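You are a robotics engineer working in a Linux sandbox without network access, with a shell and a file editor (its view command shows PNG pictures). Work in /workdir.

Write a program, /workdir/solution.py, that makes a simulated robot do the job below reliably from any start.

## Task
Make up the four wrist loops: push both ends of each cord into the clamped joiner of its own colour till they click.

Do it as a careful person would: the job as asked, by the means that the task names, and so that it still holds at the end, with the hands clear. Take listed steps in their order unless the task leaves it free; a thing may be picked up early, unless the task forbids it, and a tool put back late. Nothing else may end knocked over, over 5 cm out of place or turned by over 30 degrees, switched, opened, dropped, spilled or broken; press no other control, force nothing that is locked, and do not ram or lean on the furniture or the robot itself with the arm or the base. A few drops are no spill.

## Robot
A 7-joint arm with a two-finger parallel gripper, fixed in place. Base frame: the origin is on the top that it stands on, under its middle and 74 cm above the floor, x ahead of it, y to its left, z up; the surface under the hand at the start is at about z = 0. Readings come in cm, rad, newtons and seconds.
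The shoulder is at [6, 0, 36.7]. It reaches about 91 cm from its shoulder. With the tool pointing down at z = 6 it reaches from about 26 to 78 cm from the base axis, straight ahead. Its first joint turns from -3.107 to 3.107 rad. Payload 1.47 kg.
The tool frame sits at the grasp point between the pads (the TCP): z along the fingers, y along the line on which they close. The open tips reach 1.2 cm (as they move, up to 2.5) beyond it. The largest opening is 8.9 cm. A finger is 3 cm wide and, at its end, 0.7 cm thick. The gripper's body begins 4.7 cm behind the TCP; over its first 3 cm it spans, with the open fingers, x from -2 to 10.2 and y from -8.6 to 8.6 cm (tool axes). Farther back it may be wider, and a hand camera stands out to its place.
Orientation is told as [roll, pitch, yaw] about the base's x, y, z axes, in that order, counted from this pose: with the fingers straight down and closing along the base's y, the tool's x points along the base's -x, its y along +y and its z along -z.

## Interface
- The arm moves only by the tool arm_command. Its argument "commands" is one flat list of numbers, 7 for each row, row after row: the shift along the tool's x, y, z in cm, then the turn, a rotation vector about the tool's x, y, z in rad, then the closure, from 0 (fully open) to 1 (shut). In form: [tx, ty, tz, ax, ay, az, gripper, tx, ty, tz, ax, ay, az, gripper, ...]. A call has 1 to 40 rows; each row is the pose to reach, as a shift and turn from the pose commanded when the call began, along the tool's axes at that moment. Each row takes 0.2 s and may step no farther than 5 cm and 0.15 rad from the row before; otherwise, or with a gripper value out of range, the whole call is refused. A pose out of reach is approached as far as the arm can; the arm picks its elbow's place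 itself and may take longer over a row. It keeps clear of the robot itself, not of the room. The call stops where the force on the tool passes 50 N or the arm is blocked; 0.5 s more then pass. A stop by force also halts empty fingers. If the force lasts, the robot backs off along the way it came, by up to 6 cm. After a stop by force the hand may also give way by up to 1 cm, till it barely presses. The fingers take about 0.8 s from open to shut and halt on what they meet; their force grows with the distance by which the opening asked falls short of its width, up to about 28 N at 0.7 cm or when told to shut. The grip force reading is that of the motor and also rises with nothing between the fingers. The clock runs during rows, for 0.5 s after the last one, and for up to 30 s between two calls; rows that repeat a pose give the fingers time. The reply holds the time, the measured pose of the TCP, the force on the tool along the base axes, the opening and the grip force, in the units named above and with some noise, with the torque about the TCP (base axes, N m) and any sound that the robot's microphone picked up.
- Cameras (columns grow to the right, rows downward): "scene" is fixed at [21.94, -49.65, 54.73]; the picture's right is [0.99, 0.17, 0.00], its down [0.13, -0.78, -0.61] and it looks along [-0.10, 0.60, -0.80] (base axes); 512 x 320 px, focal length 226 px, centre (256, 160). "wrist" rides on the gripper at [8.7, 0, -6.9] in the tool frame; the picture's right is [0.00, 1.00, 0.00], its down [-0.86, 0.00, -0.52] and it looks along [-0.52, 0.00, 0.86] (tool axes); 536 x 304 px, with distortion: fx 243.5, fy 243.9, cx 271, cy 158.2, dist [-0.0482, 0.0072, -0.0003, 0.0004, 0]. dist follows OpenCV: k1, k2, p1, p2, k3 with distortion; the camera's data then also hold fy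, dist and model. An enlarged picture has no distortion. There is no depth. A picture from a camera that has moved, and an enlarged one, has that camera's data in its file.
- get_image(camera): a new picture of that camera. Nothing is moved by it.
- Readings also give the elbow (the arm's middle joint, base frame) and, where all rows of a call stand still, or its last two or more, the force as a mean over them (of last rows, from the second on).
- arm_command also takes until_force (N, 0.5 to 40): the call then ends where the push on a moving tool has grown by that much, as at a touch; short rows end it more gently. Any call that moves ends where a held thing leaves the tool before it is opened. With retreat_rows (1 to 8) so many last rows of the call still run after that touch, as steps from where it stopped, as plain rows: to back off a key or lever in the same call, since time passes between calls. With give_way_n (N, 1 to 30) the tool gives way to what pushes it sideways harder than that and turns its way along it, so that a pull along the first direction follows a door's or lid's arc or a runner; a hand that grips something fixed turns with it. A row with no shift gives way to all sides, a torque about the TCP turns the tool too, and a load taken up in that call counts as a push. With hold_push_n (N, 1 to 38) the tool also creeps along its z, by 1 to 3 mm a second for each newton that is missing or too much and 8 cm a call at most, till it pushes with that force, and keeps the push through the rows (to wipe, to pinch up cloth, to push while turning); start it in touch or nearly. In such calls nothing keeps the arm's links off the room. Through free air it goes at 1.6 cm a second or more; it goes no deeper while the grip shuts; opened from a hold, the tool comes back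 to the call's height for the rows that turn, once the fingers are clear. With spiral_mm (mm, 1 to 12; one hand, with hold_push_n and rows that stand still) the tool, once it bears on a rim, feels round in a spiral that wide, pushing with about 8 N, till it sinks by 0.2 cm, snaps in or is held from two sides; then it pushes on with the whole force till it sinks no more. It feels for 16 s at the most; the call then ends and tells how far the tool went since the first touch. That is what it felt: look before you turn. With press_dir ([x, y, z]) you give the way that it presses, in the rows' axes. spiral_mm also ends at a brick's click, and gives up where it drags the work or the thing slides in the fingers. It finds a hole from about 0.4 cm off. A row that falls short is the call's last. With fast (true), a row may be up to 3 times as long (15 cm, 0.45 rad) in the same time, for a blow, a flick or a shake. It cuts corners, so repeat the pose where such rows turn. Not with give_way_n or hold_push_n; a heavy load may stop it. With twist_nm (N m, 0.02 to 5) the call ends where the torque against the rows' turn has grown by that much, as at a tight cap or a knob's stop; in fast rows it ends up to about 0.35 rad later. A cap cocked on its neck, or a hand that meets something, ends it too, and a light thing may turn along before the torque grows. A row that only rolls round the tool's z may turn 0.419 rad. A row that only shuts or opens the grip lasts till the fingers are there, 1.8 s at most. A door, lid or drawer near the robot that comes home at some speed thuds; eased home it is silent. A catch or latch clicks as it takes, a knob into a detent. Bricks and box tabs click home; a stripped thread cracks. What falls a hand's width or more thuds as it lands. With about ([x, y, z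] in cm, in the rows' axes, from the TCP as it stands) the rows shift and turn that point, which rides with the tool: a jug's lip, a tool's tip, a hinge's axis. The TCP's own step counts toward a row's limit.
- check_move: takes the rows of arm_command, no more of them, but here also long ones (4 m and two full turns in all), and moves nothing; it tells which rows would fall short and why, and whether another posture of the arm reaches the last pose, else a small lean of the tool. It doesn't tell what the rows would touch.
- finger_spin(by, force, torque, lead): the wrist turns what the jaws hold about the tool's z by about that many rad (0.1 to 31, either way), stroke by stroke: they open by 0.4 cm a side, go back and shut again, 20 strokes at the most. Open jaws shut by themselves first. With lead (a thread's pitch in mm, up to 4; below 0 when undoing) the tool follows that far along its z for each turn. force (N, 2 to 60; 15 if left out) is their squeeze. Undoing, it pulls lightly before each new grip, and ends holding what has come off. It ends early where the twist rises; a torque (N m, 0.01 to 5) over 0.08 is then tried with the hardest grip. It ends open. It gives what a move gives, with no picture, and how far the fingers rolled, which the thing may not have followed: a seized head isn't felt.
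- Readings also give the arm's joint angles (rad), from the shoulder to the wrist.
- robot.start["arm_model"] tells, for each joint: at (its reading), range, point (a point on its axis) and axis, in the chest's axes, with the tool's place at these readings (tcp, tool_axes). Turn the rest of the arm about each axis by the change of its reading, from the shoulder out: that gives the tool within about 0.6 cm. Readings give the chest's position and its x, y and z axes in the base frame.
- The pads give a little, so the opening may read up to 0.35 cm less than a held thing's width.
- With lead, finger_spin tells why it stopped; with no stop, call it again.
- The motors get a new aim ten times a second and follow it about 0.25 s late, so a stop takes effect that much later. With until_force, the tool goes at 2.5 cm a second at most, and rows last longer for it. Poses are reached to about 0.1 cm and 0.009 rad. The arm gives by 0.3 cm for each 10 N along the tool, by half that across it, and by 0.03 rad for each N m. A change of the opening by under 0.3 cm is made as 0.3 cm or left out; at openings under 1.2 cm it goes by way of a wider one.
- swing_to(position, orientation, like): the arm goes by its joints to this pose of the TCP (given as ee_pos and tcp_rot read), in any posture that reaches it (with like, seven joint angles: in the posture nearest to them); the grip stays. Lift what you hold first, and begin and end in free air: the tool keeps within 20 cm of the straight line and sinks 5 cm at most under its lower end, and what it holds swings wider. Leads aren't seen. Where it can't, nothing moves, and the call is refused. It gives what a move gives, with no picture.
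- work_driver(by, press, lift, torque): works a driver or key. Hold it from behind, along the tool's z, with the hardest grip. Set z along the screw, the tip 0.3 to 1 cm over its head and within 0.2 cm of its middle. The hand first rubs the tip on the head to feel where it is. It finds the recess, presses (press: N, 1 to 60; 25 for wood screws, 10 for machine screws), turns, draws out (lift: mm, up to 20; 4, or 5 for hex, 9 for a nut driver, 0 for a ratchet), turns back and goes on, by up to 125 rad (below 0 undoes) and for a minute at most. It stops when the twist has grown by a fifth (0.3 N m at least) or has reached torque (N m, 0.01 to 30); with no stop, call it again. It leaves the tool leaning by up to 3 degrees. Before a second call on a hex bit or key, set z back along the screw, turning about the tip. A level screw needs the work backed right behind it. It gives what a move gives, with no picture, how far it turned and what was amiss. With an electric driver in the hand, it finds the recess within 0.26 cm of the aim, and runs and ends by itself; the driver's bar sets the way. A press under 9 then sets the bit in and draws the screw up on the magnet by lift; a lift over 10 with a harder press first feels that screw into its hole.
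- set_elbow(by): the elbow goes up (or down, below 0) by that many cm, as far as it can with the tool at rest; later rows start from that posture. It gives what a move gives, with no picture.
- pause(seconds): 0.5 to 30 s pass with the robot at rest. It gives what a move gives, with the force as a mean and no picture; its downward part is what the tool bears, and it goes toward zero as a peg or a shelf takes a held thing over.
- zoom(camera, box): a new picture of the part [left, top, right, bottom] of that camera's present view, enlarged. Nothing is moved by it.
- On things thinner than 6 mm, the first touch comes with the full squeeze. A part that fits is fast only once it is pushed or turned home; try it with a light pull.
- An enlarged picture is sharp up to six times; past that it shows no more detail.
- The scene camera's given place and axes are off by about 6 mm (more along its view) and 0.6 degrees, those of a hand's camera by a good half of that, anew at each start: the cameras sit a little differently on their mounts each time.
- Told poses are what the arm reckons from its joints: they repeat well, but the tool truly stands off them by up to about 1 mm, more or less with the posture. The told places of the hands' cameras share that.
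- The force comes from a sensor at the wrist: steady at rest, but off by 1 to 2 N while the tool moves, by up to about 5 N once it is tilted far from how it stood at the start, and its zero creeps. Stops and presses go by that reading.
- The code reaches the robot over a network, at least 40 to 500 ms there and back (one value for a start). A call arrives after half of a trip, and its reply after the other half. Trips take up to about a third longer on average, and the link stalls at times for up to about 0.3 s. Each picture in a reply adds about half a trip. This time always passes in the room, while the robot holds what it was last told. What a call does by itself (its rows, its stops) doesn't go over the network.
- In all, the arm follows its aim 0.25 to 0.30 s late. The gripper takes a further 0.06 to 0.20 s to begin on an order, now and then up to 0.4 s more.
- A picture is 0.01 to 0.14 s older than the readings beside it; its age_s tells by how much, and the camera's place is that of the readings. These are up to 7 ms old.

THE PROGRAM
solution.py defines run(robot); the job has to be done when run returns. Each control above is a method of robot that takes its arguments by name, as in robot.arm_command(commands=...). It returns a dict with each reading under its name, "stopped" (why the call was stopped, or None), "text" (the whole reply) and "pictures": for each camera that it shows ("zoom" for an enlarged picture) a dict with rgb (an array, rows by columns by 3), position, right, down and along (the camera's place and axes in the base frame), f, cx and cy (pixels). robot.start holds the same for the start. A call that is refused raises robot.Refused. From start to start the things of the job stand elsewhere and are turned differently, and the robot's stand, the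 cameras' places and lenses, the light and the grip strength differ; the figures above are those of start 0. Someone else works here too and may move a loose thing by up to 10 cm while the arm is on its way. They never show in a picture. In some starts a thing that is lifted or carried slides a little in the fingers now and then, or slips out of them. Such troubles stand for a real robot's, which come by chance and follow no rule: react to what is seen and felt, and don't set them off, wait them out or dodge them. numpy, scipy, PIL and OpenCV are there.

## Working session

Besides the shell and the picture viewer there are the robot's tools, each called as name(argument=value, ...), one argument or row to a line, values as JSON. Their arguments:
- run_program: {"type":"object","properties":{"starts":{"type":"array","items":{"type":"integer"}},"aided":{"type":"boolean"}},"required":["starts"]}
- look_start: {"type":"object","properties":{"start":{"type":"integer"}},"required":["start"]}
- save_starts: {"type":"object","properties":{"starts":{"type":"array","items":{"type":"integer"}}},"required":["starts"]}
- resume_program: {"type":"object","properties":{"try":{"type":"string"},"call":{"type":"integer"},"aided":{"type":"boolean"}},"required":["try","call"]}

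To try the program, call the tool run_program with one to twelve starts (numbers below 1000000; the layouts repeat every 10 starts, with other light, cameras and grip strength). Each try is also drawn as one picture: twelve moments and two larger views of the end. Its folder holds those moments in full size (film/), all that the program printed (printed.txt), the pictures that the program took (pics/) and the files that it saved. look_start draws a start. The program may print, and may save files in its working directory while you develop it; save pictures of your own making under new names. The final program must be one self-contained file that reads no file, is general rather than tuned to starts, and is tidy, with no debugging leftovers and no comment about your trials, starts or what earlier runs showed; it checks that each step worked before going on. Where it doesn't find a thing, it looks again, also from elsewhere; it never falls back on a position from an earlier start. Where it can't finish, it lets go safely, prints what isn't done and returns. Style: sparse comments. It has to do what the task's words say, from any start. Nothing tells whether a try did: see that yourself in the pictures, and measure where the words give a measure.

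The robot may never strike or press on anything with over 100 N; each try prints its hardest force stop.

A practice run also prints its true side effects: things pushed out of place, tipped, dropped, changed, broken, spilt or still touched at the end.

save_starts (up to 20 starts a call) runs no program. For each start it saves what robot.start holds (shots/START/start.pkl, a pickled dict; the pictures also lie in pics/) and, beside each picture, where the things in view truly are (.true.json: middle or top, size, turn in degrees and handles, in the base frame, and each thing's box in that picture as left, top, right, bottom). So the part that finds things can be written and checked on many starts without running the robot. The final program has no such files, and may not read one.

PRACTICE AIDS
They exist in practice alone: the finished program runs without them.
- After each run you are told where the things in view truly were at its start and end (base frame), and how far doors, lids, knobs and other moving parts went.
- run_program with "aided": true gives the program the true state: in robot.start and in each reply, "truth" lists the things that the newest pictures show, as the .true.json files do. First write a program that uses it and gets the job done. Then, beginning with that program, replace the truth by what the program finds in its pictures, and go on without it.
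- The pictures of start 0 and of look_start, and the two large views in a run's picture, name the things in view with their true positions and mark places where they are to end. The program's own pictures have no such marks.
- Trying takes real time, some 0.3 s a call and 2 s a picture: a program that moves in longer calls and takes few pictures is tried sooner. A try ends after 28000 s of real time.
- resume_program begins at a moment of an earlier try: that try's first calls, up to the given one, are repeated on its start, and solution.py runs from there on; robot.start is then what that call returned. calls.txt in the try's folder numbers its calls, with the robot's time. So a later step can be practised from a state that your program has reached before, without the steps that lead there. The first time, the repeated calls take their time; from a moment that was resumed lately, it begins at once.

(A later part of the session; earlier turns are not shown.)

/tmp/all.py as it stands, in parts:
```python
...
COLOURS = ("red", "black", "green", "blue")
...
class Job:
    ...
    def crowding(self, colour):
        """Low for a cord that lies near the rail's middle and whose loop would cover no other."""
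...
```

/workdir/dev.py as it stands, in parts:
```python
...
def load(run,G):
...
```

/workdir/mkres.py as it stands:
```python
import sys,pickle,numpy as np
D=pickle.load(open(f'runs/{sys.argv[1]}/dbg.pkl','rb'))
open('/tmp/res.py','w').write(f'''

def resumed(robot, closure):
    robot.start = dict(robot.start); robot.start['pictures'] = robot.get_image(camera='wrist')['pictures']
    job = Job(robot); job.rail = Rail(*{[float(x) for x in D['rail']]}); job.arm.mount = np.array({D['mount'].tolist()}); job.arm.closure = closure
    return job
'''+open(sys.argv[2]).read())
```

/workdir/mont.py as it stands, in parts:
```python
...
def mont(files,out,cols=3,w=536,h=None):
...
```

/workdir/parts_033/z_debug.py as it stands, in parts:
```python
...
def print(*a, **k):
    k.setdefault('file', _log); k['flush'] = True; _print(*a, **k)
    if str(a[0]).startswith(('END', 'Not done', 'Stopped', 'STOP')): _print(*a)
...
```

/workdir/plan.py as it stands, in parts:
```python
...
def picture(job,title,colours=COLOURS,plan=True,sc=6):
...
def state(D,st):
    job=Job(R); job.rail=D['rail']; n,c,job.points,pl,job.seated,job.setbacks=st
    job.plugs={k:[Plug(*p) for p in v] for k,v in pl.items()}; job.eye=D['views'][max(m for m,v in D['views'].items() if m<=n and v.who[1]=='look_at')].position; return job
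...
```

```bash
cd /workdir && cat parts/b_rail.py parts/d_arm.py
```

```text
def peak(score):
    """Sub-pixel row and column of a map's highest point."""
    where = np.unravel_index(np.argmax(score), score.shape)
    fine = np.array(where, float)
    for axis in range(2):
        line = score[:, where[1]] if axis == 0 else score[where[0]]
        k = where[axis]
        if 0 < k < len(line) - 1:
            fine[axis] += 0.5 * (line[k - 1] - line[k + 1]) / min(line[k - 1] - 2 * line[k] + line[k + 1], -1e-9)
    return fine


def rim_scores(view, rail, centre, half_width, half_height, step=0.025):
    """How well a hole's pale rim fits at each point of the joiners' face round centre."""
    reach = int(0.52 / step)
    across = step * np.arange(-int(half_width / step) - reach, int(half_width / step) + reach + 1)
    height = step * np.arange(-int(half_height / step) - reach, int(half_height / step) + reach + 1)
    points = centre + across[None, :, None] * rail.along + height[:, None, None] * UP
    patch, seen = view.warp(points)
    radius = step * np.hypot(*np.mgrid[-reach:reach + 1, -reach:reach + 1])
    template = np.exp(-0.5 * ((radius - RIM_RADIUS) / 0.05) ** 2).astype(np.float32)
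    score = cv2.matchTemplate(patch.min(2), template, cv2.TM_CCOEFF_NORMED)
    whole = ndimage.minimum_filter(seen, 2 * reach + 1)[reach:-reach, reach:-reach]
    return score * whole, points[reach:-reach, reach:-reach]


def point_at(points, fine):
    return np.array([ndimage.map_coordinates(points[..., k], fine[:, None], order=1)[0] for k in range(3)])


def find_holes(view, rail, colour, slack):
    """Pixels of a joiner's two holes, by side; empty where they don't show clearly."""
    step = 0.025
    score, points = rim_scores(view, rail, rail.joiner(colour), HOLE_PITCH / 2 + slack, slack, step)
    gap = round(HOLE_PITCH / step)
    loose = ndimage.maximum_filter(score, 9)
    pair = np.minimum(loose[:, :-gap], loose[:, gap:])
    row, column = np.unravel_index(np.argmax(pair), pair.shape)
    if pair[row, column] < 0.35:
        return {}
    found = {}
    for side, middle in ((-1, column), (1, column + gap)):
        window = np.s_[max(row - 8, 0):row + 9, max(middle - 8, 0):middle + 9]
        found[side] = view.project(point_at(points[window], peak(score[window])))
    return found


def adjust(sightings, rail):
    """The rail's pose and the hand camera's mount that best explain all hole sightings."""
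    def misses(unknown):
        trial = Rail(*unknown[:4])
        for view in {s[0] for s in sightings}:
            view.set_mount(unknown[4:])
        errors = [(view.project(trial.hole(colour, side)) - pixel) / view.focal[0]
                  * np.linalg.norm(trial.joiner(colour) - view.told_position)
                  for view, colour, side, pixel in sightings]
        priors = (unknown[3:] - start[3:]) / [0.1, 0.4, 0.4, 0.4, 0.006, 0.006, 0.006]
        return np.concatenate([np.ravel(errors) / 0.03, priors])

    start = np.array([*rail.middle[:2], rail.yaw, HOLE_HEIGHT, *np.zeros(6)])
    best = least_squares(misses, start, loss="soft_l1", x_scale="jac").x
    return Rail(*best[:4]), best[4:], 0.03 * np.mean(abs(misses(best)[:-7]))


def fold(position, axes):
    """How far the wrist is from the shoulder, and how far the upright elbow stands behind it."""
    wrist = position - 24.7 * axes[:, 2]
    out, up = polar(wrist)[0] - 7.6, wrist[2] - SHOULDER_HEIGHT
    span = np.hypot(out, up)
    opening = np.arccos(np.clip((UPPER_ARM ** 2 + span ** 2 - FOREARM ** 2) / (2 * UPPER_ARM * span), -1, 1))
    return span, -UPPER_ARM * np.cos(np.arctan2(up, out) + opening)


def yaw_of(axes):
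    return np.arctan2(-axes[0, 1], axes[1, 1])


def eased(position, axes, about=None):
    """The tool's axes, tilted as far as it takes to bring the wrist within the elbow's range."""
    sideways = heading(polar(position)[1] + np.pi / 2)
    about = sideways if about is None else about * np.sign(about @ sideways)
    for _ in range(40):
        span = fold(position, axes)[0]
        if LEAST_SPAN <= span <= MOST_SPAN:
            break
        axes = turn(about * (0.01 if span < LEAST_SPAN else -0.01)) @ axes
    return axes


def pose_round(centre, axes, opening):
    """The pose with centre between the pads and the lowest edge of a fingertip on the table."""
    height = abs(axes[2]) @ [FINGER_HALF_WIDTH, opening / 2 + FINGER_THICKNESS, FINGER_TIP]
    return centre + axes[:, 2] * (height - centre[2]) / axes[2, 2], axes


class Arm:
    """Moves the tool by poses in the base frame and keeps the newest readings."""

    def __init__(self, robot):
        self.robot = robot
        self.sounds = []
        self.note(robot.start)
        self.position, self.axes = self.true_position, self.true_axes
        self.closure = 0.0
        self.model = {key: np.array(value, float) for key, value in robot.start["arm_model"].items()}
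        self.mount = np.zeros(6)
        self.lens = View(robot.start["pictures"]["wrist"])
        self.camera_place = self.axes.T @ (self.lens.position - self.position)
        self.camera_axes = self.axes.T @ self.lens.axes

    def note(self, reply):
        if reply.get("heard"):
            self.sounds.append(str(reply["heard"]))
        if "ee_pos" in reply:
            self.true_position = np.array(reply["ee_pos"], float)
            self.true_axes = Rotation.from_euler("xyz", reply["tcp_rot"]).as_matrix() @ TOOL_DOWN
            self.force = np.array(reply.get("mean force", reply["contact_force"]), float)
            self.width = reply["gripper_width"]
            self.elbow = np.array(reply["elbow"], float)
            self.joints = np.array(reply["joint angles"], float)
        return reply

    def heard_click(self):
        return any(word in sound for sound in self.sounds for word in ("snap", "click"))

    @property
    def lean(self):
        return np.arcsin(np.clip(-self.axes[2, 0], -1, 1))

    @property
    def twist(self):
        by_joint = np.pi - self.joints[6] - self.joints[4]
        return by_joint + wrap(twist_at(self.position, yaw_of(self.axes)) - by_joint)

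    def pose_at(self, joints):
        model = self.model
        position, axes = model["tcp"], model["tool_axes"].T
        for spin, point in zip(turn(model["axis"] * (joints - model["at"])[:, None])[::-1], model["point"][::-1]):
            position, axes = point + spin @ (position - point), spin @ axes
        return position + UP * SHOULDER_HEIGHT, axes

    def posture(self, position, axes):
        """Joint angles for a pose that keep the arm in its upright plane, and so the elbow off the walls."""
        def misses(joints):
            place, frame = self.pose_at(joints)
            tilt = Rotation.from_matrix(frame @ axes.T).as_rotvec()
            return [*(place - position), *30 * tilt, joints[2], 0.3 * joints[4]]

        span, back = fold(position, axes)
        shoulder = np.arcsin(-back / UPPER_ARM) - 0.177
        elbow = 3.54 - np.arccos(max((UPPER_ARM ** 2 + FOREARM ** 2 - span ** 2) / (2 * UPPER_ARM * FOREARM), -1))
        guess = [polar(position)[1], shoulder, 0.0, elbow, 0.0, np.pi - shoulder - elbow,
                 np.pi - twist_at(position, yaw_of(axes))]
        bounds = self.model["range"].T + [[0.06], [-0.06]]
        return least_squares(misses, np.clip(guess, *bounds), bounds=bounds, ftol=1e-4).x

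    def rows(self, poses):
        return [[*self.axes.T @ (position - self.position),
                 *Rotation.from_matrix(self.axes.T @ axes).as_rotvec(), self.closure] for position, axes in poses]

    def spaced(self, poses, step=4.0):
        """These poses, with others between them where one is too far from the last."""
        spaced = [(self.position, self.axes)]
        for position, axes in poses:
            start, start_axes = spaced[-1]
            shift, spin = position - start, Rotation.from_matrix(axes @ start_axes.T).as_rotvec()
            count = int(max(np.linalg.norm(shift) / step, np.linalg.norm(spin) / 0.14)) + 1
            spaced += [(start + shift * k / count, turn(spin * k / count) @ start_axes) for k in range(1, count + 1)]
        return spaced[1:]

    def send(self, poses, loaded=False, **options):
        """Runs through poses; returns why the arm stopped early, if it did."""
        poses = self.spaced(poses)
        while poses:
            rows = np.array(self.rows(poses[:40]))
            turned = np.linalg.norm(rows[:, 3:6], axis=1) > 2.8
            count = np.argmax(turned) if turned.any() else len(rows)
            reply = self.note(self.robot.arm_command(commands=rows[:count].ravel().tolist(), **options))
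            (self.position, self.axes), poses = poses[count - 1], poses[count:]
            off = np.linalg.norm(self.true_position - self.position)
            if reply["stopped"] or (off > 1.0 and not loaded):
                self.position, self.axes = self.true_position, self.true_axes
                return reply["stopped"] or "fell short"
            if not loaded:
                self.position = self.position + 0.3 * (self.true_position - self.position)
                self.axes = turn(0.3 * Rotation.from_matrix(self.true_axes @ self.axes.T).as_rotvec()) @ self.axes
        return None

    def straight(self, position, axes=None, step=3.0, rest=0, **options):
        poses = self.spaced([(position, self.axes if axes is None else axes)], step)
        return self.send(poses + poses[-1:] * rest, **options)

    def settle(self, position, axes):
        """Takes out what is left between the tool and a pose nearby."""
        for _ in range(3):
            miss = position - self.true_position
            tilt = axes @ self.true_axes.T
            if np.linalg.norm(miss) < 0.05 and Rotation.from_matrix(tilt).magnitude() < 0.005:
                break
            self.straight(self.position + miss, tilt @ self.axes, loaded=True)

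    def route(self, stations):
        """Poses through (position, yaw, lean) stations, going round the base and within the wrist's range."""
        last = np.array([*polar(self.position), self.position[2], self.twist, self.lean])
        poses = []
        for position, yaw, lean in stations:
            radius, bearing = polar(position)
            twist = last[3] if yaw is None else twist_at(position, yaw)
            change = np.array([radius, bearing, position[2], twist, lean]) - last
            change[1] = wrap(change[1])
            length = np.linalg.norm([change[0], change[1] * max(radius, last[0]), change[2]])
            count = int(max(length / 3.5, np.hypot(change[1] + change[3], change[4]) / 0.13)) + 1
            for k in range(1, count + 1):
                r, b, z, t, tip = last + change * k / count
                place = SHOULDER + r * heading(b) + z * UP
                axes = eased(place, tool_axes(b + t, tip))
                while fold(place, axes)[1] > ELBOW_BACK and place[2] > min(last[2], position[2]) + 0.1:
                    place[2] -= 0.1
                poses.append((place, axes))
            last = last + change
        return poses

    def legs(self, stations):
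        poses = self.route(stations)
        return [[poses[k] for k in leg] for leg in np.array_split(range(len(poses)), (len(poses) + 5) // 6)]

    def swing(self, position, axes):
        """Goes to a pose by the joints, into the upright posture; needs free air. Returns whether it got there."""
        angles = Rotation.from_matrix(axes @ TOOL_DOWN).as_euler("xyz")
        try:
            self.note(self.robot.swing_to(position=position.tolist(), orientation=angles.tolist(),
                                          like=self.posture(position, axes).tolist()))
        except self.robot.Refused:
            return False
        self.position, self.axes = self.true_position, self.true_axes
        return np.linalg.norm(self.position - position) < 1

    def travel(self, *stations):
        """Follows a route with the empty hand; returns whether it arrived."""
        for leg in self.legs(stations):
            arrived = self.swing(*leg[-1])
            if np.linalg.norm(self.force) > 6:
                self.shed()
            if not arrived:
                return False
        self.note(self.robot.pause(seconds=0.5))
        return True

    def glide(self, *stations, **options):
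        """Follows a route exactly, righting the arm on the way; returns why it stopped early, if it did."""
        for leg in self.legs(stations):
            if 0.35 < abs(self.joints[2]) < 1 and self.position[2] > DRAG_HEIGHT - 0.5:
                self.swing(self.position, self.axes)
            elif abs((self.elbow - SHOULDER) @ heading(polar(self.position)[1] + np.pi / 2)) > 10:
                self.note(self.robot.set_elbow(by=15))
            stopped = self.send(leg, **options)
            if stopped:
                return stopped

    def can_reach(self, position, axes):
        reply = self.note(self.robot.check_move(commands=self.rows([(position, axes)])[0]))
        return "fall short" not in reply["text"]

    def rise(self, height=TRAVEL_HEIGHT, **options):
        places = [self.position * [1, 1, 0] + UP * z for z in np.arange(height, self.position[2] + 0.3, -1.2)[::-1]]
        return self.send([(place, eased(place, self.axes)) for place in places], **options)

    def shut_round(self, centre, axes, opening, gap):
        """Feels for the table and shuts the fingers with their tips a gap above it; returns its height, or None."""
        position, _ = pose_round(centre, axes, opening)
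        high, low = position + UP * 3.2, position + UP * 1.2
        self.open_to(opening)
        if self.straight(high, eased(high, axes)) or self.straight(low, axes, step=1.0, until_force=5):
            return None
        self.settle(low, axes)
        self.straight(self.position - UP * 1.5, step=0.12, rest=1, until_force=3)
        table = self.true_position[2] - position[2]
        if table > 0.4:
            return None
        table = min(table, 0.15)
        self.straight(position + UP * (table + max(gap - 1.5 * abs(axes[2, 1]), 0.04)), axes, rest=1)
        self.open_to(0)
        return table

    def open_to(self, width, **options):
        self.closure = float(np.clip(1 - width / FULL_OPENING, 0, 1))
        return self.send([(self.position, self.axes)], **options)

    def shed(self):
        """Spreads the fingers for a moment, so that no cord stays wedged between them."""
        self.open_to(5.0)
        self.straight(self.position, rest=2)
        self.open_to(1.6)

    def camera_station(self, target, yaw, lean, distance):
        """The station that has target in the middle of the hand camera's picture."""
        axes = tool_axes(yaw, lean)
        return target - axes @ (self.camera_place + distance * self.camera_axes[:, 2]), yaw, lean

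    def camera_at(self, position, axes):
        """The hand camera as it would stand with the tool at this pose."""
        view = copy.copy(self.lens)
        view.told_position, view.told_axes = position + axes @ self.camera_place, axes @ self.camera_axes
        view.set_mount(self.mount)
        return view

    def mark_hand(self, view):
        """Marks what the fingers hide in a view from the hand camera."""
        half = self.width / 2
        tiers = ((FINGER_TIP + 0.2, 0.95), (0.8, 1.5), (-1.2, 1.6), (-2.2, 4.2), (-5.0, 5.5))
        side = np.array([[1.75, half + spread, z] for z, spread in tiers] + [[-3.0, half + 5.5, -5.0]])
        outline = np.vstack([side, side[::-1] * [1, -1, 1]])
        view.hidden = np.zeros_like(view.hidden)
        cv2.fillPoly(view.hidden, [np.int32(view.project(self.true_position + outline @ self.true_axes.T))], 1)
        return view

    def hand_mask(self):
        return self.mark_hand(self.camera_at(self.true_position, self.true_axes)).hidden

    def picture(self, camera="wrist"):
        picture = self.note(self.robot.get_image(camera=camera))["pictures"][camera]
        return self.mark_hand(View(picture, self.mount)) if camera == "wrist" else View(picture)

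    def close_up(self, points, margin):
        """An enlarged picture from the hand camera that shows these points."""
        pixels = self.camera_at(self.true_position, self.true_axes).project(np.atleast_2d(points))
        size = np.array(self.lens.rgb.shape[1::-1], float)
        share = np.clip(np.max((np.ptp(pixels, axis=0) + 2 * margin) / size), 1 / 6, 0.98)
        corner = np.clip((pixels.min(0) + pixels.max(0) - share * size) / 2, 0, size * (1 - share))
        reply = self.note(self.robot.zoom(camera="wrist", box=[*corner.tolist(), *(corner + share * size).tolist()]))
        return self.mark_hand(View(reply["pictures"]["zoom"], self.mount))
```

```bash
cd /workdir && cat parts/c_cords.py; cat parts/z_debug.py; cat build.sh; cat first.py
```

```text
def disc(radius):
    size = 2 * int(radius) + 1
    return cv2.getStructuringElement(cv2.MORPH_ELLIPSE, (size, size))


def weighted_blur(image, weight, sigma):
    return blur(image * weight[..., None], sigma) / (blur(weight, sigma)[..., None] + 1e-9)


def colour_index(shade, ground):
    """Which colour a pixel has, from its shade: its channels as shares of the ground's round it."""
    shares = np.log(shade + 1e-3)
    red, green, blue = np.moveaxis(shares + np.log(ground + 4), -1, 0)
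    return np.select([shares[..., 1] - shares[..., 0] < -0.25,
                      green - red > 0.22 + 0.38 * (blue - red),
                      blue - green + 0.5 * shares[..., 1] > -0.3], [0, 2, 3], 1)


def tint(shade):
    """How far (0 to 1) each pixel's hue differs from the ground's; shadows have none."""
    red, green, blue = np.moveaxis(np.log(shade), -1, 0)
    return ramp(np.hypot(red - green, blue - green), 0.2, 0.55)


def coverage(shade):
    """How much of each pixel a far cord takes up: it is darker than a shadow, or of another hue."""
    red, green, blue = np.moveaxis(shade, -1, 0)
    darkest = np.minimum(red, green)
    hue = (np.maximum(blue, red) - darkest) / (darkest + 0.45)
    return np.maximum(np.minimum(ramp(darkest, 0.92, 0.55), ramp(hue, 0.1, 0.5)), ramp(darkest, 0.7, 0.4))


def bare_wood(patch, step):
    green = blur(patch[..., 1], 0.05 / step)
    wood = is_wood(patch) & (green > 0.75 * cv2.morphologyEx(green, cv2.MORPH_CLOSE, disc(0.42 / step)))
    return np.uint8(wood)


class Plug:
    """A cord's end: its middle, and the heading in which its pin points."""

    def __init__(self, x, y, yaw):
        self.middle = np.array([x, y, PLUG_RADIUS])
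        self.yaw = yaw

    def local(self, points):
        offset = np.asarray(points)[..., :2] - self.middle[:2]
        return offset @ heading(self.yaw)[:2], offset @ heading(self.yaw + np.pi / 2)[:2]

    def place(self, ahead, aside):
        forward, left = heading(self.yaw), heading(self.yaw + np.pi / 2)
        return self.middle + np.multiply.outer(ahead, forward) + np.multiply.outer(aside, left)


def in_line(points, point, reach, width):
    ahead, aside = Plug(*point[:3]).local(points)
    return (abs(ahead) < reach) & (abs(aside) < width)


def tip_rise(pitch):
    """How much higher the tip is when a plug lies on the table with this pitch."""
    return np.interp(pitch, [-0.35, 0.0, 0.5], [-0.4, 0.0, 1.43])


def silhouette(points, eye, middle, forward, up, pitch, softness):
    """How far (0 to 1) the sight lines from eye through points meet a plug, pitched as if on the table."""
    axis = forward * np.cos(pitch) + up * np.sin(pitch)
    rays = points - eye
    rays /= np.linalg.norm(rays, axis=-1, keepdims=True)
    slant = rays @ axis
    offset = eye - middle - PLUG_TIP * (forward - axis) - tip_rise(pitch) * up
    nearest = offset - rays * ((rays @ offset - slant * (axis @ offset)) / (1 - slant ** 2))[..., None]
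    ahead = nearest @ axis
    aside = np.linalg.norm(nearest - ahead[..., None] * axis, axis=-1)
    stretch = np.sqrt(1 - slant ** 2) / np.maximum(abs(slant), 0.3)
    outside = np.hypot((ahead[..., None] - STATIONS) * stretch[..., None], aside[..., None]) - RADII
    return ramp(-outside.min(-1), -softness, softness)


class Sight:
    """What one picture shows of the table round a point: thin things, cords and plugs by colour."""

    def __init__(self, view, rail, centre, half, step=0.1, height=0.35):
        self.view, self.rail, self.grid, self.height = view, rail, Grid(centre, half, step), height
        points = self.grid.points(height)
        patch, _ = view.warp(points)
        self.seen = view.shows(points) & (np.linalg.norm(points - view.position, axis=-1) < SIGHT_RANGE)
        self.seen &= np.linalg.norm(points[..., :2] - centre[:2], axis=-1) < half - step
        wood = cv2.erode(bare_wood(patch, step) * self.seen, disc(0.15 / step))
        self.table = (cv2.morphologyEx(wood, cv2.MORPH_CLOSE, disc(1.5 / step)) > 0) & self.seen & ~rail.covers(points)
        ground = weighted_blur(patch, np.float32(wood), 0.5 / step)
        shade = (patch + 4) / (ground + 4)
        measures = [tint] if step < 0.1 else [coverage, tint]
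        self.masks = [np.float32(measure(shade) * self.table) for measure in measures]
        self.thing, self.tinted = self.masks[0], self.masks[-1]
        crest = self.thing / np.maximum(shade[..., :2].min(-1), 0.25) ** 6
        self.colour = colour_index(weighted_blur(shade, crest, 0.2 / step), ground)

    def at(self, image, points):
        return sample(np.float32(image), self.grid.pixels(points))

    def covers(self, points, margin=0.5):
        inner = cv2.erode(np.uint8(self.seen), disc(margin / self.grid.step), borderValue=0)
        return self.at(inner, points) > 0.5

    def cords(self):
        """Points on the middle lines of cords, as rows of x, y, heading and colour index."""
        step = self.grid.step
        smooth = blur(self.thing, 0.22 / step)
        xx, yy, xy = (cv2.Sobel(smooth, cv2.CV_32F, *order) / (2 * step) ** 2 for order in ((2, 0), (0, 2), (1, 1)))
        pieces, _ = ndimage.label(smooth > 0.2, np.ones((3, 3)))
        sizeable = (np.bincount(pieces.ravel())[pieces] * step ** 2 > 1.2) & (pieces > 0)
        inner = cv2.erode(np.uint8(self.table), disc(0.6 / step)) > 0
        rows, columns = np.nonzero(sizeable & inner & (xx + yy < -1.5))
        pixels = np.stack([columns, rows], -1)
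        across = 0.5 * np.arctan2(-2 * xy, yy - xx)[rows, columns]
        normal = np.stack([np.cos(across), np.sin(across)], -1)
        crest = smooth[rows, columns] >= np.maximum(sample(smooth, pixels + normal), sample(smooth, pixels - normal))
        places = self.grid.origin + step * pixels
        found = np.column_stack([places, across + np.pi / 2, self.colour[rows, columns]])[crest]
        found = found[np.sort(np.unique(np.round(found[:, :2] / 0.3), axis=0, return_index=True)[1])]
        return found[[np.sum(in_line(found, point, 1.0, 0.2)) > 3 for point in found]] if len(found) else found

    def fit_plug(self, guess, own, others, pitch):
        """The plug pose near guess that matches the own-coloured pixels best, and its misfit."""
        ahead, aside = np.meshgrid(np.arange(-2.3, 2.5, 0.1), np.arange(-1.1, 1.15, 0.1))
        points = guess.place(ahead.ravel(), aside.ravel()) - UP * (PLUG_RADIUS - self.height)
        shown, foreign = self.at(own, points), self.at(others, points)
        softness = 0.04 + np.linalg.norm(guess.middle - self.view.position) / self.view.focal[0]

        def misses(pose):
            model = silhouette(points, self.view.position, Plug(*pose).middle, heading(pose[2]), UP, pitch, softness)
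            return model - np.clip(model, shown, shown + 0.75 * foreign)

        best = least_squares(misses, [*guess.middle[:2], guess.yaw], diff_step=1e-4, x_scale=[1, 1, 0.5], max_nfev=12)
        return Plug(*best.x), np.mean(best.fun ** 2)

    def is_end(self, plug, own, misfit):
        """Whether a fitted plug is in full view, and not a shadow, a raised cord or two cords that touch."""
        probes = plug.place(*PROBES[:2])
        shown = np.maximum(self.at(self.table, probes), self.rail.distance(probes) == 0)
        beyond = plug.place(*np.meshgrid(np.arange(2.2, 5.1, 0.4), np.arange(-0.4, 0.41, 0.1)))
        if misfit > 0.06 or shown.mean() < 0.85 or self.at(own, beyond[:, 1:3]).max(0).min() > 0.6:
            return False
        barrel = plug.place(*np.meshgrid(np.arange(-1.1, 0.6, 0.4), [-0.3, 0.0, 0.3]))
        solid = min(self.at(self.tinted, barrel[1]).mean(), self.at(own, barrel).mean()) > 0.8
        return misfit < 0.015 or (solid and self.at(self.tinted, beyond[1:-1]).max(0).min() < 0.6)

    def plug_fits(self, mask, colour, pitch):
        own = mask * (self.colour == COLOURS.index(colour))
        bulk = blur(own, 0.4 / self.grid.step)
        rows, columns = np.nonzero((bulk > 0.5) & (bulk == cv2.dilate(bulk, disc(0.6 / self.grid.step))))
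        yaws, shifts = (a.ravel() for a in np.meshgrid(np.arange(0, 2 * np.pi, 0.13), np.arange(-0.4, 1.0, 0.2)))
        for row, column in sorted(zip(rows, columns), key=lambda spot: -bulk[spot])[:8]:
            blob = self.grid.place(row, column, PLUG_RADIUS)
            trials = [Plug(*(blob + shift * heading(yaw))[:2], yaw) for yaw, shift in zip(yaws, shifts)]
            score = self.at(own, np.array([trial.place(*PROBES[:2]) for trial in trials])) @ PROBES[2]
            plug, misfit = self.fit_plug(trials[np.argmax(score)], own, mask - own, pitch)
            if self.is_end(plug, own, misfit):
                yield misfit, plug

    def plugs(self, colour, pitch=0.0):
        """The plugs of a colour that show whole, the clearest first."""
        fits = [fit for mask in self.masks for fit in self.plug_fits(mask, colour, pitch)]
        found = []
        for _, plug in sorted(fits, key=lambda fit: fit[0]):
            if all(np.linalg.norm(plug.middle - other.middle) > 0.8 for other in found):
                found.append(plug)
        return found[:2]


def unlike_wood(view, points):
    """How far the hue at a grid of points is from the table's, and how much darker they are."""
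    warm, cool, light = log_colours(view.warp(points)[0])
    wood_warm, wood_cool, wood_light = log_colours(wood_colour(view.rgb))
    return np.hypot(warm - wood_warm, cool - wood_cool), wood_light - light


def held_plug(view, middle, axes):
    """The shift (ahead, aside, pitch) of the plug in the fingers from where it should be, and the misfit."""
    axis, aside, up = (axes * [-1, 1, -1]).T
    ahead, across = np.meshgrid(np.arange(-2.2, 2.6, 0.04), np.arange(-0.4, 0.41, 0.04))
    points = middle + ahead[..., None] * axis + across[..., None] * aside
    hue, darkness = unlike_wood(view, points)
    shown = np.maximum(ramp(hue, 0.2, 0.45), ramp(darkness, 0.8, 1.2)).ravel()

    def misses(change):
        shifted = middle + change[0] * axis + change[1] * aside
        surplus = silhouette(points.reshape(-1, 3), view.position, shifted, axis, up, change[2], 0.05) - shown
        # Other cords may show beyond the plug.
        return np.maximum(surplus, 0.75 * surplus)

    start = min(itertools.product(np.arange(-0.8, 0.81, 0.2), [0.0], (-0.35, -0.15, 0.0, 0.15)),
                key=lambda change: np.sum(misses(change) ** 2))
    best = least_squares(lambda change: misses(change - 1), np.add(start, 1), diff_step=1e-2, max_nfev=15)
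    return best.x - 1, np.mean(best.fun ** 2)


def trace(points, place, yaw):
    """Follows a cord's points on from a place, over small gaps; returns rows of x, y, heading and length."""
    path, gap = [], 0
    for length in np.arange(0.5, CORD_LENGTH, 0.5):
        place = place[:2] + 0.5 * heading(yaw)[:2]
        ahead, aside = Plug(*place, yaw).local(points)
        bend = wrap(2 * (points[:, 2] - yaw)) / 2
        near = (abs(ahead) < 0.4) & (abs(aside) < 0.4 + 0.1 * gap) & (abs(bend) < 0.8)
        gap = 0 if near.any() else gap + 1
        if gap > 6:
            break
        if near.any():
            place = place + np.median(aside[near]) * heading(yaw + np.pi / 2)[:2]
            yaw += np.median(bend[near])
            path.append([*place, yaw, length])
    return np.reshape(path, (-1, 4))


import pickle as _pk, time as _tm, sys as _sys
_run = run
_log = open('log.txt', 'w'); _print = print
def print(*a, **k):
    k.setdefault('file', _log); k['flush'] = True; _print(*a, **k)
    if str(a[0]).startswith(('END', 'Not done', 'Stopped', 'STOP')): _print(*a)
DBG = []
class _Proxy:
    def __init__(s, r):
        s._r = r; s.start = r.start; s.Refused = r.Refused; s.f = open('trace.txt', 'w'); s.n = 0
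    def __getattr__(s, name):
        def call(**kw):
            who = []
            fr = _sys._getframe(1)
            while fr and len(who) < 6:
                if fr.f_code.co_name not in ('send', 'note', '<genexpr>'): who.append(fr.f_code.co_name)
                fr = fr.f_back
            try:
                o = getattr(s._r, name)(**kw)
            except s._r.Refused as e:
                print('REFUSED', name, who[:3], e, file=s.f, flush=True); raise
            s.n += 1
            w = '<'.join(who[:3])
            if 'ee_pos' in o:
                s.t = o['t']
                print(s.n, o['t'], w, o['ee_pos'], o['tcp_rot'], 'F', o.get('mean force', o['contact_force']), 'w', o['gripper_width'], o['grasp_force'], 'q', np.round(o['joint angles'], 2).tolist(), 'e', np.round(o['elbow']).tolist(), o.get('heard', ''), (o['stopped'] or '')[:90], file=s.f, flush=True)
                if o['stopped'] and 'as was asked' not in o['stopped']: print('STOP', s.n, w, o['stopped'][:90])
            else:
                print(s.n, name, w, o['text'][:200].replace('\n', ' '), o.get('heard', ''), file=s.f, flush=True)
            if o.get('pictures'):
                DBG.append((s.n, who[:3], dict(list(o['pictures'].values())[0]), o.get('truth')))
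            return o
        return call
_P = [None]; MAXFAIL = 40; STEPS = dict.fromkeys(COLOURS, 0)
def _fmt(x):
    if isinstance(x, Plug): return 'Plug(%.2f %.2f %.0f)' % (*x.middle[:2], np.degrees(x.yaw) % 360)
    if isinstance(x, (list, tuple)): return '(' + ' '.join(_fmt(y) for y in x) + ')'
    if isinstance(x, float): return '%.3f' % x
    return str(x)
def _spy(cls, name):
    f = getattr(cls, name)
    def g(self, *a, **k):
        self.info = ''; n = _P[0].n
        r = f(self, *a, **k)
        print(f'[{n}-{_P[0].n}]', name, _fmt(a), '->', _fmt(r), _fmt(self.info), flush=True); self.info = ''
        return r
    setattr(cls, name, g)
for _n in 'grip_plug carry check_grip line_up press pinch shift_cord find_again follow survey rear_push empty_holes'.split():
    if hasattr(Job, _n): _spy(Job, _n)
SIGHTS = []; STATES = []
_moves = Job.moves
def _mv(self, colour):
    r = _moves(self, colour); print('moves', len(r), _fmt(r[:1])); return r
Job.moves = _mv
_sinit = Sight.__init__
def _sight(self, view, rail, *a):
    _sinit(self, view, rail, *a); SIGHTS.append((_P[0].n, a, view.hidden.astype(bool)))
Sight.__init__ = _sight
_jinit = Job.__init__
def _job(self, robot):
    _jinit(self, robot); _P.append(self)
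Job.__init__ = _job
_work = Job.work_on
def _work_on(self, colour):
    print('==', colour, 'seated', self.seated[colour], 'plugs', _fmt(self.plugs[colour]), 'pts', len(self.cord(colour)), 't', _P[0].t)
    if sum(STEPS.values()) >= MAXFAIL: raise Trouble('dev limit')
    STEPS[colour] += 1; STATES.append((_P[0].n, colour, self.points.copy(), {c: [(*p.middle[:2], p.yaw) for p in v] for c, v in self.plugs.items()}, copy.deepcopy(self.seated), dict(self.setbacks)))
    _work(self, colour)
Job.work_on = _work_on
def run(robot):
    np.set_printoptions(precision=2, suppress=True, linewidth=170)
    _P[0] = _Proxy(robot); t0 = _tm.time()
    try:
        _run(_P[0])
        print('END t', _P[0].t, 'calls', _P[0].n, 'pics', len(DBG), 'real', round(_tm.time() - t0), 'failures', STEPS)
    finally:
        j = _P[1]
        for d in DBG: d[2]['rgb'] = cv2.imencode('.png', np.asarray(d[2]['rgb']))[1]
        _pk.dump({'pics': DBG, 'sights': [(n, a, np.packbits(h), h.shape) for n, a, h in SIGHTS], 'states': STATES, 'mount': j.arm.mount, 'rail': j.rail and [*j.rail.middle[:2], j.rail.yaw, j.rail.middle[2]]}, open('dbg.pkl', 'wb'))
cd /workdir; cat parts/[a-e]_*.py $1 parts/z_debug.py > solution.py; python3 -c "import ast;ast.parse(open('solution.py').read())"
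# first.py COLS run:colour ...  plan for the first state of that colour
from plan import *
ims=[]
for a in sys.argv[2:]:
    run,col=a.split(':'); D=load(run,G)
    st=[s for s in D['states'] if s[1]==col][0]; job=state(D,st)
    g=job.grip_for; lead=min(job.plugs[col],key=lambda p:job.crossing(col,p))
    print(a,[round(job.crossing(col,p)) for p in job.plugs[col]])
    job.grip_for=lambda c,p,pts: g(c,p,pts) if c!=col or job.crossing(c,p)<=12 else None
    ims.append(picture(job,f'{run[-2:]}:{st[0]} {col}',[col]))
c=int(sys.argv[1]); mont(ims,'pics/m.png',c,1800//c)
```

```bash
cd /workdir && sed -n 78,305p parts/e_job.py
```

```text
        for swing in (-0.5, 0.0, -1.0, -1.5, 0.4):
            if fit > 0.35:
                break
            arm.glide((SHOULDER + heading(swing) * radius + height, None, 0.0))
            self.rail, fit = max((find_rail(arm.picture(camera)) for camera in ("scene", "wrist")), key=lambda r: r[1])
        if fit <= 0.35:
            raise Trouble("the joiners were not found")
        front = SHOULDER + heading(polar(self.rail.place(0, 16))[1]) * radius + height
        arm.glide((front, None, 0.0))
        arm.swing(front, tool_axes(self.rail.yaw))
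        arm.travel(arm.camera_station(self.rail.middle - 2 * self.rail.inward, self.rail.yaw, 0.0, 32))
        closer, closer_fit = find_rail(arm.picture())
        if closer_fit > 0.3:
            self.rail = closer

    def measure_rail(self):
        """Sights the holes from several sides, to place them and the hand camera exactly."""
        arm, sightings = self.arm, []
        views = [(0, 0.6, 0.35, 20), (-1, -0.6, 0.35, 19), (-1, 0.0, 0.1, 18), (1, 0.0, 0.6, 16), (1, 0.6, 0.2, 19),
                 (1, -0.6, 0.35, 19), (0, 0.0, 0.4, 17), (0, -0.5, 0.2, 18), (-1, 0.3, 0.5, 18), (1, 0.0, 0.1, 18)]
        for count, (slot, swing, lean, distance) in enumerate(views, 1):
            rail = self.rail
            target = rail.middle + rail.along * slot * JOINER_PITCH
            if not self.go(arm.camera_station(target, rail.yaw + swing, lean, distance)):
                continue
            colours = COLOURS[slot + 1:slot + 3]
            view = arm.close_up([rail.hole(colour, side) for colour in colours for side in (-1, 1)], 25)
            sightings += [(view, colour, side, pixel) for colour in colours
                          for side, pixel in find_holes(view, rail, colour, 1.2).items()]
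            if count >= 6 and len(sightings) >= 16:
                rail, mount, error = adjust(sightings, rail)
                if error < 0.05:
                    self.rail, arm.mount = rail, mount
                    return
        raise Trouble("the joiners' holes could not be measured")

    def lookouts(self, spots):
        """Stations for seeing these spots close and from above, the best first."""
        arm, rated = self.arm, []
        target = spots.mean(0)
        outward = heading(polar(target)[1])
        hidden = arm.hand_mask()
        swings, leans = (0, 0.5, -0.5, 1, -1, 1.6, -1.6, 2.2, -2.2), (-0.45, -0.22, 0)
        distances, shifts = (18, 22, 26, 31), (0, 5, 10, 15, -6, -12)
        for swing, lean, distance, shift in itertools.product(swings, leans, distances, shifts):
            station = arm.camera_station(target + outward * shift, self.rail.yaw + swing, lean, distance)
            position, axes = station[0], tool_axes(*station[1:])
            if position[2] < TRAVEL_HEIGHT or polar(position)[0] < 23 or not self.suits(position, axes):
                continue
            camera = arm.camera_at(position, axes)
            camera.hidden = hidden
            rays = spots - camera.position
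            coarseness = np.mean(rays @ camera.axes[:, 2] * np.linalg.norm(rays, axis=1)) / camera.position[2]
            rated.append((10 * (1 - camera.shows(spots).mean()) + coarseness / 10 + 0.3 * abs(swing), station))
        return [station for _, station in sorted(rated, key=lambda pair: pair[0])]

    def look_at(self, spots):
        if any(self.go(station) for station in self.lookouts(spots)[:8]):
            centre = spots.mean(0)
            self.remember(Sight(self.arm.close_up(spots, 25), self.rail, centre, 28))

    def remember(self, sight):
        self.eye = sight.view.position
        self.points = np.vstack([self.points[~sight.covers(self.points, 1.0)], sight.cords()])
        self.remember_plugs(sight)

    def remember_plugs(self, sight):
        seated = [on_table(barrel, sight.view.position) for colour in COLOURS for barrel in self.barrels(colour)]
        for colour in COLOURS:
            loose = 2 - len(self.seated[colour])
            found = [plug for plug in (sight.plugs(colour) if loose else [])
                     if all(apart(plug.middle, barrel) > 1.6 for barrel in seated)]
            kept = [plug for plug in self.plugs[colour] if not sight.covers(plug.middle[None], 3.2)[0]
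                    and all(apart(plug.middle, other.middle) > 1.5 for other in found)]
            self.plugs[colour] = (found + kept)[:loose]

    def barrels(self, colour):
        return [self.rail.hole(colour, side) - self.rail.inward for side in self.seated[colour]]

    def cord(self, colour):
        return self.points[self.points[:, 3] == COLOURS.index(colour)]

    def forget(self, colour):
        self.points = self.points[self.points[:, 3] != COLOURS.index(colour)]
        self.plugs[colour] = []

    def knows(self, colour):
        return len(self.plugs[colour]) + len(self.seated[colour]) == 2

    def survey(self, colours, near):
        """Looks the table over, outward from a point, till the ends of these cords are found."""
        targets = [self.rail.place(along, out) for along, out in
                   ((-33, 18), (-22, 8), (-14, 18), (0, 12), (16, 18), (26, 4), (36, 14))]
        for target in sorted(targets, key=lambda point: apart(point, near)):
            if all(self.knows(colour) for colour in colours):
                break
            self.look_at(patch_of(target + self.chance.uniform(-2, 2, 3), 13))

    def follow(self, colour):
        """Looks where a cord runs out of sight, till its ends are found."""
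        tried = []
        for _ in range(3):
            if self.knows(colour):
                break
            tips = [end for end in self.loose_ends(colour)
                    if end not in self.plugs[colour] and all(apart(end.middle, place) > 3 for place in tried)]
            if not tips:
                break
            tip = max(tips, key=lambda end: len(trace(self.cord(colour), end.middle, end.yaw + np.pi)))
            tried.append(tip.middle)
            self.look_at(patch_of(tip.place(3.0, 0.0), 10))

    def find_again(self, colour, near):
        """Looks for a cord that has moved, first where it should lie."""
        self.forget(colour)
        self.look_at(patch_of(near, 13))
        if self.seated[colour] and len(self.cord(colour)) < POINTS_PER_CORD * 0.3 and not self.knows(colour):
            self.look_at(patch_of(self.rail.before(colour, 12), 13))
        self.follow(colour)
        if len(self.cord(colour)) < POINTS_PER_CORD * 0.85:
            self.survey([colour], near)
            self.follow(colour)
        if self.seated[colour]:
            self.look_under(colour)

    def look_under(self, colour):
        """Looks under a joiner from either side, as the seated end may hide the loose one."""
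        arm, rail = self.arm, self.rail
        foot = rail.before(colour, 1.0)
        for swing in (0.7, -0.7):
            if not self.knows(colour) and self.go(arm.camera_station(foot, rail.yaw + swing, 0.3, 22)):
                self.remember_plugs(Sight(arm.close_up(patch_of(foot, 7), 10), rail, foot, 8))

    def crowding(self, colour):
        """Low for a cord that lies near the rail's middle and whose loop would cover no other."""
        own = self.cord(colour)
        if not len(own):
            return 1e3
        loose = [index for index, other in enumerate(COLOURS) if other != colour and len(self.seated[other]) < 2]
        along, out = self.rail.local(self.points[np.isin(self.points[:, 3], loose)])
        covered = (abs(along - self.rail.local(self.rail.joiner(colour))[0]) < 4) & (out < 17)
        return abs(np.median(self.rail.local(own)[0])) + min(0.3 * covered.sum(), 15)

    def precedence(self, colour):
        """A loop once begun is finished first, unless it keeps giving trouble."""
        begun = self.seated[colour] or self.setbacks[colour]
        return self.setbacks[colour] // PATIENCE, not begun, self.crowding(colour)

    def grip_yaw(self, colour, plug):
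        """A yaw near the plug's from which the wrist can turn it to the rail; the long way is a last resort."""
        own, final = twist_at(plug.middle, plug.yaw), twist_at(self.rail.middle, self.rail.yaw)
        for twist in (final + wrap(own - final), own):
            change = np.clip(twist, LEAST_TWIST + 0.05, MOST_TWIST - 0.05) - twist
            if abs(change) < 0.35 and abs(twist - final) < np.pi + 0.6 + 0.3 * self.setbacks[colour]:
                return plug.yaw + change
        return None

    def grip_for(self, colour, plug, points):
        """The centre, tool axes and opening for taking a plug by its barrel; None where there is no room."""
        yaw = self.grip_yaw(colour, plug)
        free = free_width(colour, points, plug.place(-GRIP_BACK, 0.0), plug.yaw)
        corners = plug.place(np.array([-2.7, -2.7, 0.5, 0.5]), np.array([-1.8, 1.8, -1.8, 1.8]))
        if yaw is None or free < 1.4 or self.rail.distance(corners).min() < 0.3:
            return None
        centre = plug.place(-GRIP_BACK / 3, 0.0) - heading(yaw) * GRIP_BACK * 2 / 3
        axes = eased(centre + UP * GRIP_DEPTH, tool_axes(yaw), heading(yaw))
        roll = abs(axes[2, 1])
        grip = centre, axes, max(min(2 * free - 2.3, 2.4 - 5 * roll), 1.6)
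        return grip if roll < 0.17 and self.suits(*pose_round(*grip)) else None

    def open_side(self, colour, plug):
        """The side of an end (-1 left, 1 right) that faces away from the rest of its cord."""
        rest = [other.middle for other in self.plugs[colour] if other is not plug] or self.cord(colour)
        return 1 if np.sum(np.clip(plug.local(rest)[1], -3, 3)) > 0 else -1

    def crossing(self, colour, end):
        """How far a first end's way to its joiner leads across the rest of its cord, which twists the loop."""
        return 0.0 if self.seated[colour] else self.open_side(colour, end) * end.local(self.rail.joiner(colour))[1]

    def grip_plug(self, colour, plug):
        """Takes a plug by its barrel; returns where its middle sits in the tool's axes, or None."""
        arm = self.arm
        sight = Sight(arm.close_up(patch_of(plug.middle, 3.5), 10), self.rail, plug.middle, 7, 0.05)
        found = [other for other in sight.plugs(colour) or sight.plugs(colour, pitch=-0.4)
                 if apart(other.middle, plug.middle) < 2 and abs(wrap(other.yaw - plug.yaw)) < 0.5]
        if not found:
            return None
        plug = min(found, key=lambda other: apart(other.middle, plug.middle))
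        grip = self.grip_for(colour, plug, sight.cords())
        table = grip and arm.shut_round(*grip, gap=0.18)
        if table is None or not 0.85 < arm.width < 1.15:
            arm.open_to(1.8)
            return None
        return arm.true_axes.T @ (plug.middle + UP * table - arm.true_position) * [1, 0, 1]

    def set_down(self, opening=2.2):
        """Lays what the fingers hold on the table under them and lifts the hand away."""
        arm = self.arm
        low = arm.position * [1, 1, 0] + UP * (FINGER_TIP + 0.35)
        arm.straight(low, eased(low, tool_axes(yaw_of(arm.axes))), step=1.0, until_force=4)
        arm.open_to(opening)
        arm.rise(DRAG_HEIGHT)
        arm.shed()

    def carry(self, colour, side, middle):
        """Brings the held plug round the front of the other loops, to stand before its hole."""
        arm, rail = self.arm, self.rail
        slot = rail.local(rail.hole(colour, side))[0]
        along, out = rail.local(arm.position)
        way = [(rail.place(slot, 9, TRAVEL_HEIGHT), rail.yaw, 0.0)]
        made = [rail.local(rail.joiner(other))[0] for other in COLOURS if self.seated[other]]
        if not self.seated[colour] and any((loop - slot) * (loop - along) < 0 for loop in made):
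            way.insert(0, (rail.place(slot, 20, TRAVEL_HEIGHT), rail.yaw, 0.0))
        if not self.seated[colour] and out < 8 and abs(along) > 15:
            way.insert(0, (rail.place(along, 14, TRAVEL_HEIGHT), None, 0.0))
        way.append((rail.place(slot, 8, rail.middle[2] + middle[2]), rail.yaw, 0.0))
        way = [station for station in way[:-1] if polar(station[0])[0] > 23] + way[-1:]
        return not (arm.rise(until_force=8) or arm.glide(*way, until_force=8)) and arm.width > 0.85

    def check_grip(self, middle):
        """The held plug's tip in the tool's axes, and the lean that levels it; None if it has shifted too far."""
        arm = self.arm
        expected, axis = arm.true_position + arm.true_axes @ middle, -arm.true_axes[:, 0]
        view = arm.close_up([expected - 2.6 * axis, expected + 3 * axis], 4)
        (ahead, aside, pitch), misfit = held_plug(view, expected, arm.true_axes)
        if misfit > 0.06 or abs(pitch) > 0.48 or abs(ahead) > 0.6:
            return None
        lean = -pitch * max(ramp(-pitch, 0.04, 0.06), ramp(pitch, 0.06, 0.19))
```

```bash
cd /workdir && cat plan.py plan2.py steps.py res.sh; ls; ls tries 2>/dev/null | tail -40
```

```text
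# plan.py COLS run[:n] ...   draws state (from STATES if there, else the first survey) and planned actions
from dev import *
import re
G=code(); globals().update(G)
class R: start=pickle.load(open('shots/0/start.pkl','rb'))
def picture(job,title,colours=COLOURS,plan=True,sc=6):
    rail=job.rail; im=np.full((50*sc,100*sc,3),255,np.uint8); P=lambda p:tuple(int(x) for x in (np.array(rail.local(p))+[50,13])*sc)
    cv2.fillPoly(im,[np.int32([P(np.array([x,y])) for x,y in ((-13.5,-13),(14,-13),(14,21),(-13.5,21))])],(190,190,190))
    cv2.rectangle(im,P(rail.place(-17.5,-6)),P(rail.place(17.5,.5)),(190,210,230),-1); cv2.line(im,(0,43*sc),(100*sc,43*sc),(150,150,150))
    for r in (18.6,71): cv2.circle(im,P(SHOULDER),int(r*sc),(0,200,255),1)
    for p in job.points: cv2.circle(im,P(p),1,BGR[int(p[3])],-1)
    for k,c in enumerate(COLOURS):
        for s in (-1,1): cv2.circle(im,P(rail.hole(c,s)),4,BGR[k],-1 if s in job.seated[c] else 1)
        ok=[job.grip_for(c,p,job.points) is not None for p in job.plugs[c]]
        for p,o in zip(job.plugs[c],ok):
            cv2.arrowedLine(im,P(p.place(-1.75,0.)),P(p.place(1.75,0.)),BGR[k],2,tipLength=.3)
            if o: cv2.circle(im,P(p.middle),12,(0,180,255),1)
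        if plan and c in colours and not any(ok) and len(job.seated[c])<2:
            t=time.time(); M=job.moves(c); print(title,c,len(M),'%.1fs'%(time.time()-t),M[:1])
            for spot,yaw,goal,spin in M[:1]:
                cv2.arrowedLine(im,P(spot),P(goal),(255,0,255),1)
                own=job.cord(c); own=own[apart(own,spot)<12]
                cv2.line(im,P(goal-6*heading(yaw+spin)),P(goal+6*heading(yaw+spin)),(255,150,255),1); cv2.circle(im,P(goal-6*heading(yaw+spin)),3,(255,0,255),1)
    cv2.putText(im,title,(5,15),0,.5,(0,0,0),1); return im
def state(D,st):
    job=Job(R); job.rail=D['rail']; n,c,job.points,pl,job.seated,job.setbacks=st
    job.plugs={k:[Plug(*p) for p in v] for k,v in pl.items()}; job.eye=D['views'][max(m for m,v in D['views'].items() if m<=n and v.who[1]=='look_at')].position; return job
if __name__=='__main__':
  ims=[]
  for a in sys.argv[2:]:
    run=a.split(':')[0]; D=load(run,G)
    if 'states' in D:
        for st in D['states']:
            if ':' in a and not int(a.split(':')[1])<=st[0]<=int(a.split(':')[-1]): continue
            ims.append(picture(state(D,st),f'{run[-2:]}:{st[0]} {st[1]}',[st[1]]))
        continue
    job=Job(R); job.rail=D['rail']
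    upto=int(re.search(r'\[\d+-(\d+)\] survey',open(f'runs/{run}/printed.txt').read())[1])
    for n,a,*_ in D['sights']:
        v=D['views'][n]
        if n<=upto and v.who[1]=='look_at': job.remember(Sight(v,job.rail,*a))
    ims.append(picture(job,run+' '+' '.join(sorted(COLOURS,key=job.crowding))))
  c=int(sys.argv[1]); mont(ims,'pics/m.png',c,1800//c)
# plan2.py COLS run:colour[:n0:n1]   states with the move that was really made
from plan import *
ims=[]
for a in sys.argv[2:]:
    run,col,*rng=a.split(':'); D=load(run,G); rng=[int(x) for x in rng] or [0,9999]
    T=[(int(m[1]),m[2],np.array(eval(m[3])),eval(m[4])[2]) for m in (re.match(r'(\d+) [\d.]+ (\S+) (\[.*?\]) (\[.*?\])',l) for l in open(f'runs/{run}/trace.txt')) if m]
    S=D['states']
    for i,st in enumerate(S):
        if st[1]!=col or not rng[0]<=st[0]<=rng[1]: continue
        end=S[i+1][0] if i+1<len(S) else 1e9
        job=state(D,st); sc=8; im=picture(job,'',[],False,sc); P=lambda p:tuple(int(x) for x in (np.array(job.rail.local(p))+[50,13])*sc)
        A=[t for t in T if st[0]<t[0]<=end and t[1].startswith('open_to<shut_round<pinch')][-1:]; B=[t for t in T if st[0]<t[0]<=end and t[1].startswith('open_to<set_down<shift')]
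        for t in A+B: cv2.line(im,P(t[2]-2*heading(t[3])),P(t[2]+2*heading(t[3])),(255,0,255),2)
        if A and B: cv2.arrowedLine(im,P(A[0][2]),P(B[0][2]),(255,0,255),1)
        im=np.ascontiguousarray(im[6*sc:45*sc,14*sc:74*sc]); cv2.putText(im,f'{run[-2:]}:{st[0]} {st[1]}',(5,15),0,.5,(0,0,0),1); ims.append(im)
c=int(sys.argv[1]); mont(ims,'pics/m.png',c,1800//c)
import sys,re
for a in sys.argv[1:]:
    run,col=a.split(':'); print('---',a); out=[]; cur=None
    for l in re.sub(r'\[\[.*?\]\]','',open(f'runs/{run}/log.txt').read(),flags=re.S).split('\n'):
        l=l.strip()
        if l.startswith('=='):
            cur=[] if (col=='*' or l.split()[1]==col) else None
            if cur is not None: out.append(cur); cur.append(re.sub(r'Plug|plugs |seated | t [\d.]+|== ','',l))
        elif cur is not None:
            m=re.match(r'\[(\d+)-(\d+)\] (\w+) .*-> (.*)',l)
            if m:
                n=m[3]; r=m[4].strip()
                if n in('survey','follow','find_again','empty_holes'): continue
                bad=r.startswith(('None','False','(False'))
                if n=='shift_cord': cur.append('@'+m[1])
                elif bad or n in('pinch','rear_push'): cur.append(f'{n}[{m[1]}-{m[2]}]={r[:14]}')
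                elif n=='press': cur.append('click')
            elif l.startswith('INJECT'): cur.append('*'+l[7:])
            elif l.startswith('moves'): cur.append('mv'+l.split()[1])
    for c in out: print(' '.join(c))
# res.sh run file ARGS
cd /workdir; python3 mkres.py $1 $2; echo "ARGS = $3" >> /tmp/res.py; sh build.sh /tmp/res.py
build.sh
cr.py
cu.py
dev.py
ed.py
elb.py
ev.py
exp_head.py
first.py
foot.py
foot2.py
gp.py
held.pkl
hp.py
hp2.py
hp3.py
hp4.py
hp5.py
hp6.py
ik.py
ik2.py
lab.py
lab2.py
lab3.py
lab4.py
lay.py
lib.py
mkres.py
mont.py
mv.py
ortho_dev.py
parts
parts_021
parts_023
parts_026
parts_029
parts_031
parts_032
parts_033
parts_old
pics
plan.py
plan2.py
push.py
r_look.py
r_pitch.py
raw.py
rc.py
rc2.py
rc3.py
replay.py
res.sh
runs
sg.py
shots
sights.py
solution.py
start0
steps.py
stuck.py
stuck2.py
sv.py
t_cal.py
t_col.py
t_map.py
t_prof.py
t_rail.py
t_show.py
t_sight.py
t_tmp.py
tb.py
th.py
tm.py
unk.py
```

```bash
cd /workdir && ls runs | tail -40; cat > init.py <<'E'
# init.py COLS run...  first state of each run, with the order that was used
from plan import *
ims=[]
for run in sys.argv[2:]:
    D=load(run,G); st=D['states'][0]; job=state(D,st)
    order=[]; 
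    for s in D['states']:
        if not order or order[-1][0]!=s[1]: order.append([s[1],0])
        order[-1][1]+=1
    t=' '.join(f'{c}{n}' for c,n in order); print(run,t,{c:round(job.crowding(c)) for c in COLOURS})
    ims.append(picture(job,run[4:]+' '+t,[],False))
c=int(sys.argv[1]); mont(ims,'pics/m.png',c,1800//c)
E
python3 init.py 3 $(ls runs | grep ^033)
```

```text
030_start50
030_start55
030_start57
030_start59
031_start70
031_start71
031_start72
031_start73
031_start74
031_start75
031_start76
031_start77
031_start78
031_start79
031_start84
031_start94
032_start104
032_start114
032_start81
032_start83
032_start86
032_start87
032_start88
032_start91
032_start93
032_start96
032_start97
032_start98
033_start101
033_start103
033_start106
033_start107
033_start108
033_start117
033_start124
033_start127
033_start80
033_start82
033_start85
033_start89
033_start101 red2 blue6 black2 green2 {'red': 12, 'black': 29, 'green': 31, 'blue': 36}
033_start103 red2 blue6 black2 green2 {'red': 15, 'black': 29, 'green': 39, 'blue': 23}
033_start106 blue2 red2 black3 green2 {'red': 26, 'black': 31, 'green': 31, 'blue': 21}
033_start107 red2 blue5 black5 green2 {'red': 18, 'black': 27, 'green': 33, 'blue': 22}
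033_start108 red3 blue2 black3 green2 {'red': 20, 'black': 31, 'green': 32, 'blue': 26}
033_start117 red2 blue4 black3 green2 {'red': 18, 'black': 27, 'green': 33, 'blue': 22}
033_start124 blue3 red3 green3 black2 {'red': 29, 'black': 37, 'green': 27, 'blue': 19}
033_start127 red2 blue6 black3 green2 {'red': 18, 'black': 27, 'green': 33, 'blue': 22}
033_start80 red2 blue2 black2 green2 {'red': 11, 'black': 33, 'green': 42, 'blue': 35}
033_start82 blue2 red2 green2 black3 {'red': 33, 'black': 44, 'green': 32, 'blue': 16}
033_start85 blue2 black2 green2 red2 {'red': 33, 'black': 25, 'green': 29, 'blue': 12}
033_start89 red2 blue3 black3 green2 {'red': 14, 'black': 28, 'green': 30, 'blue': 28}
```

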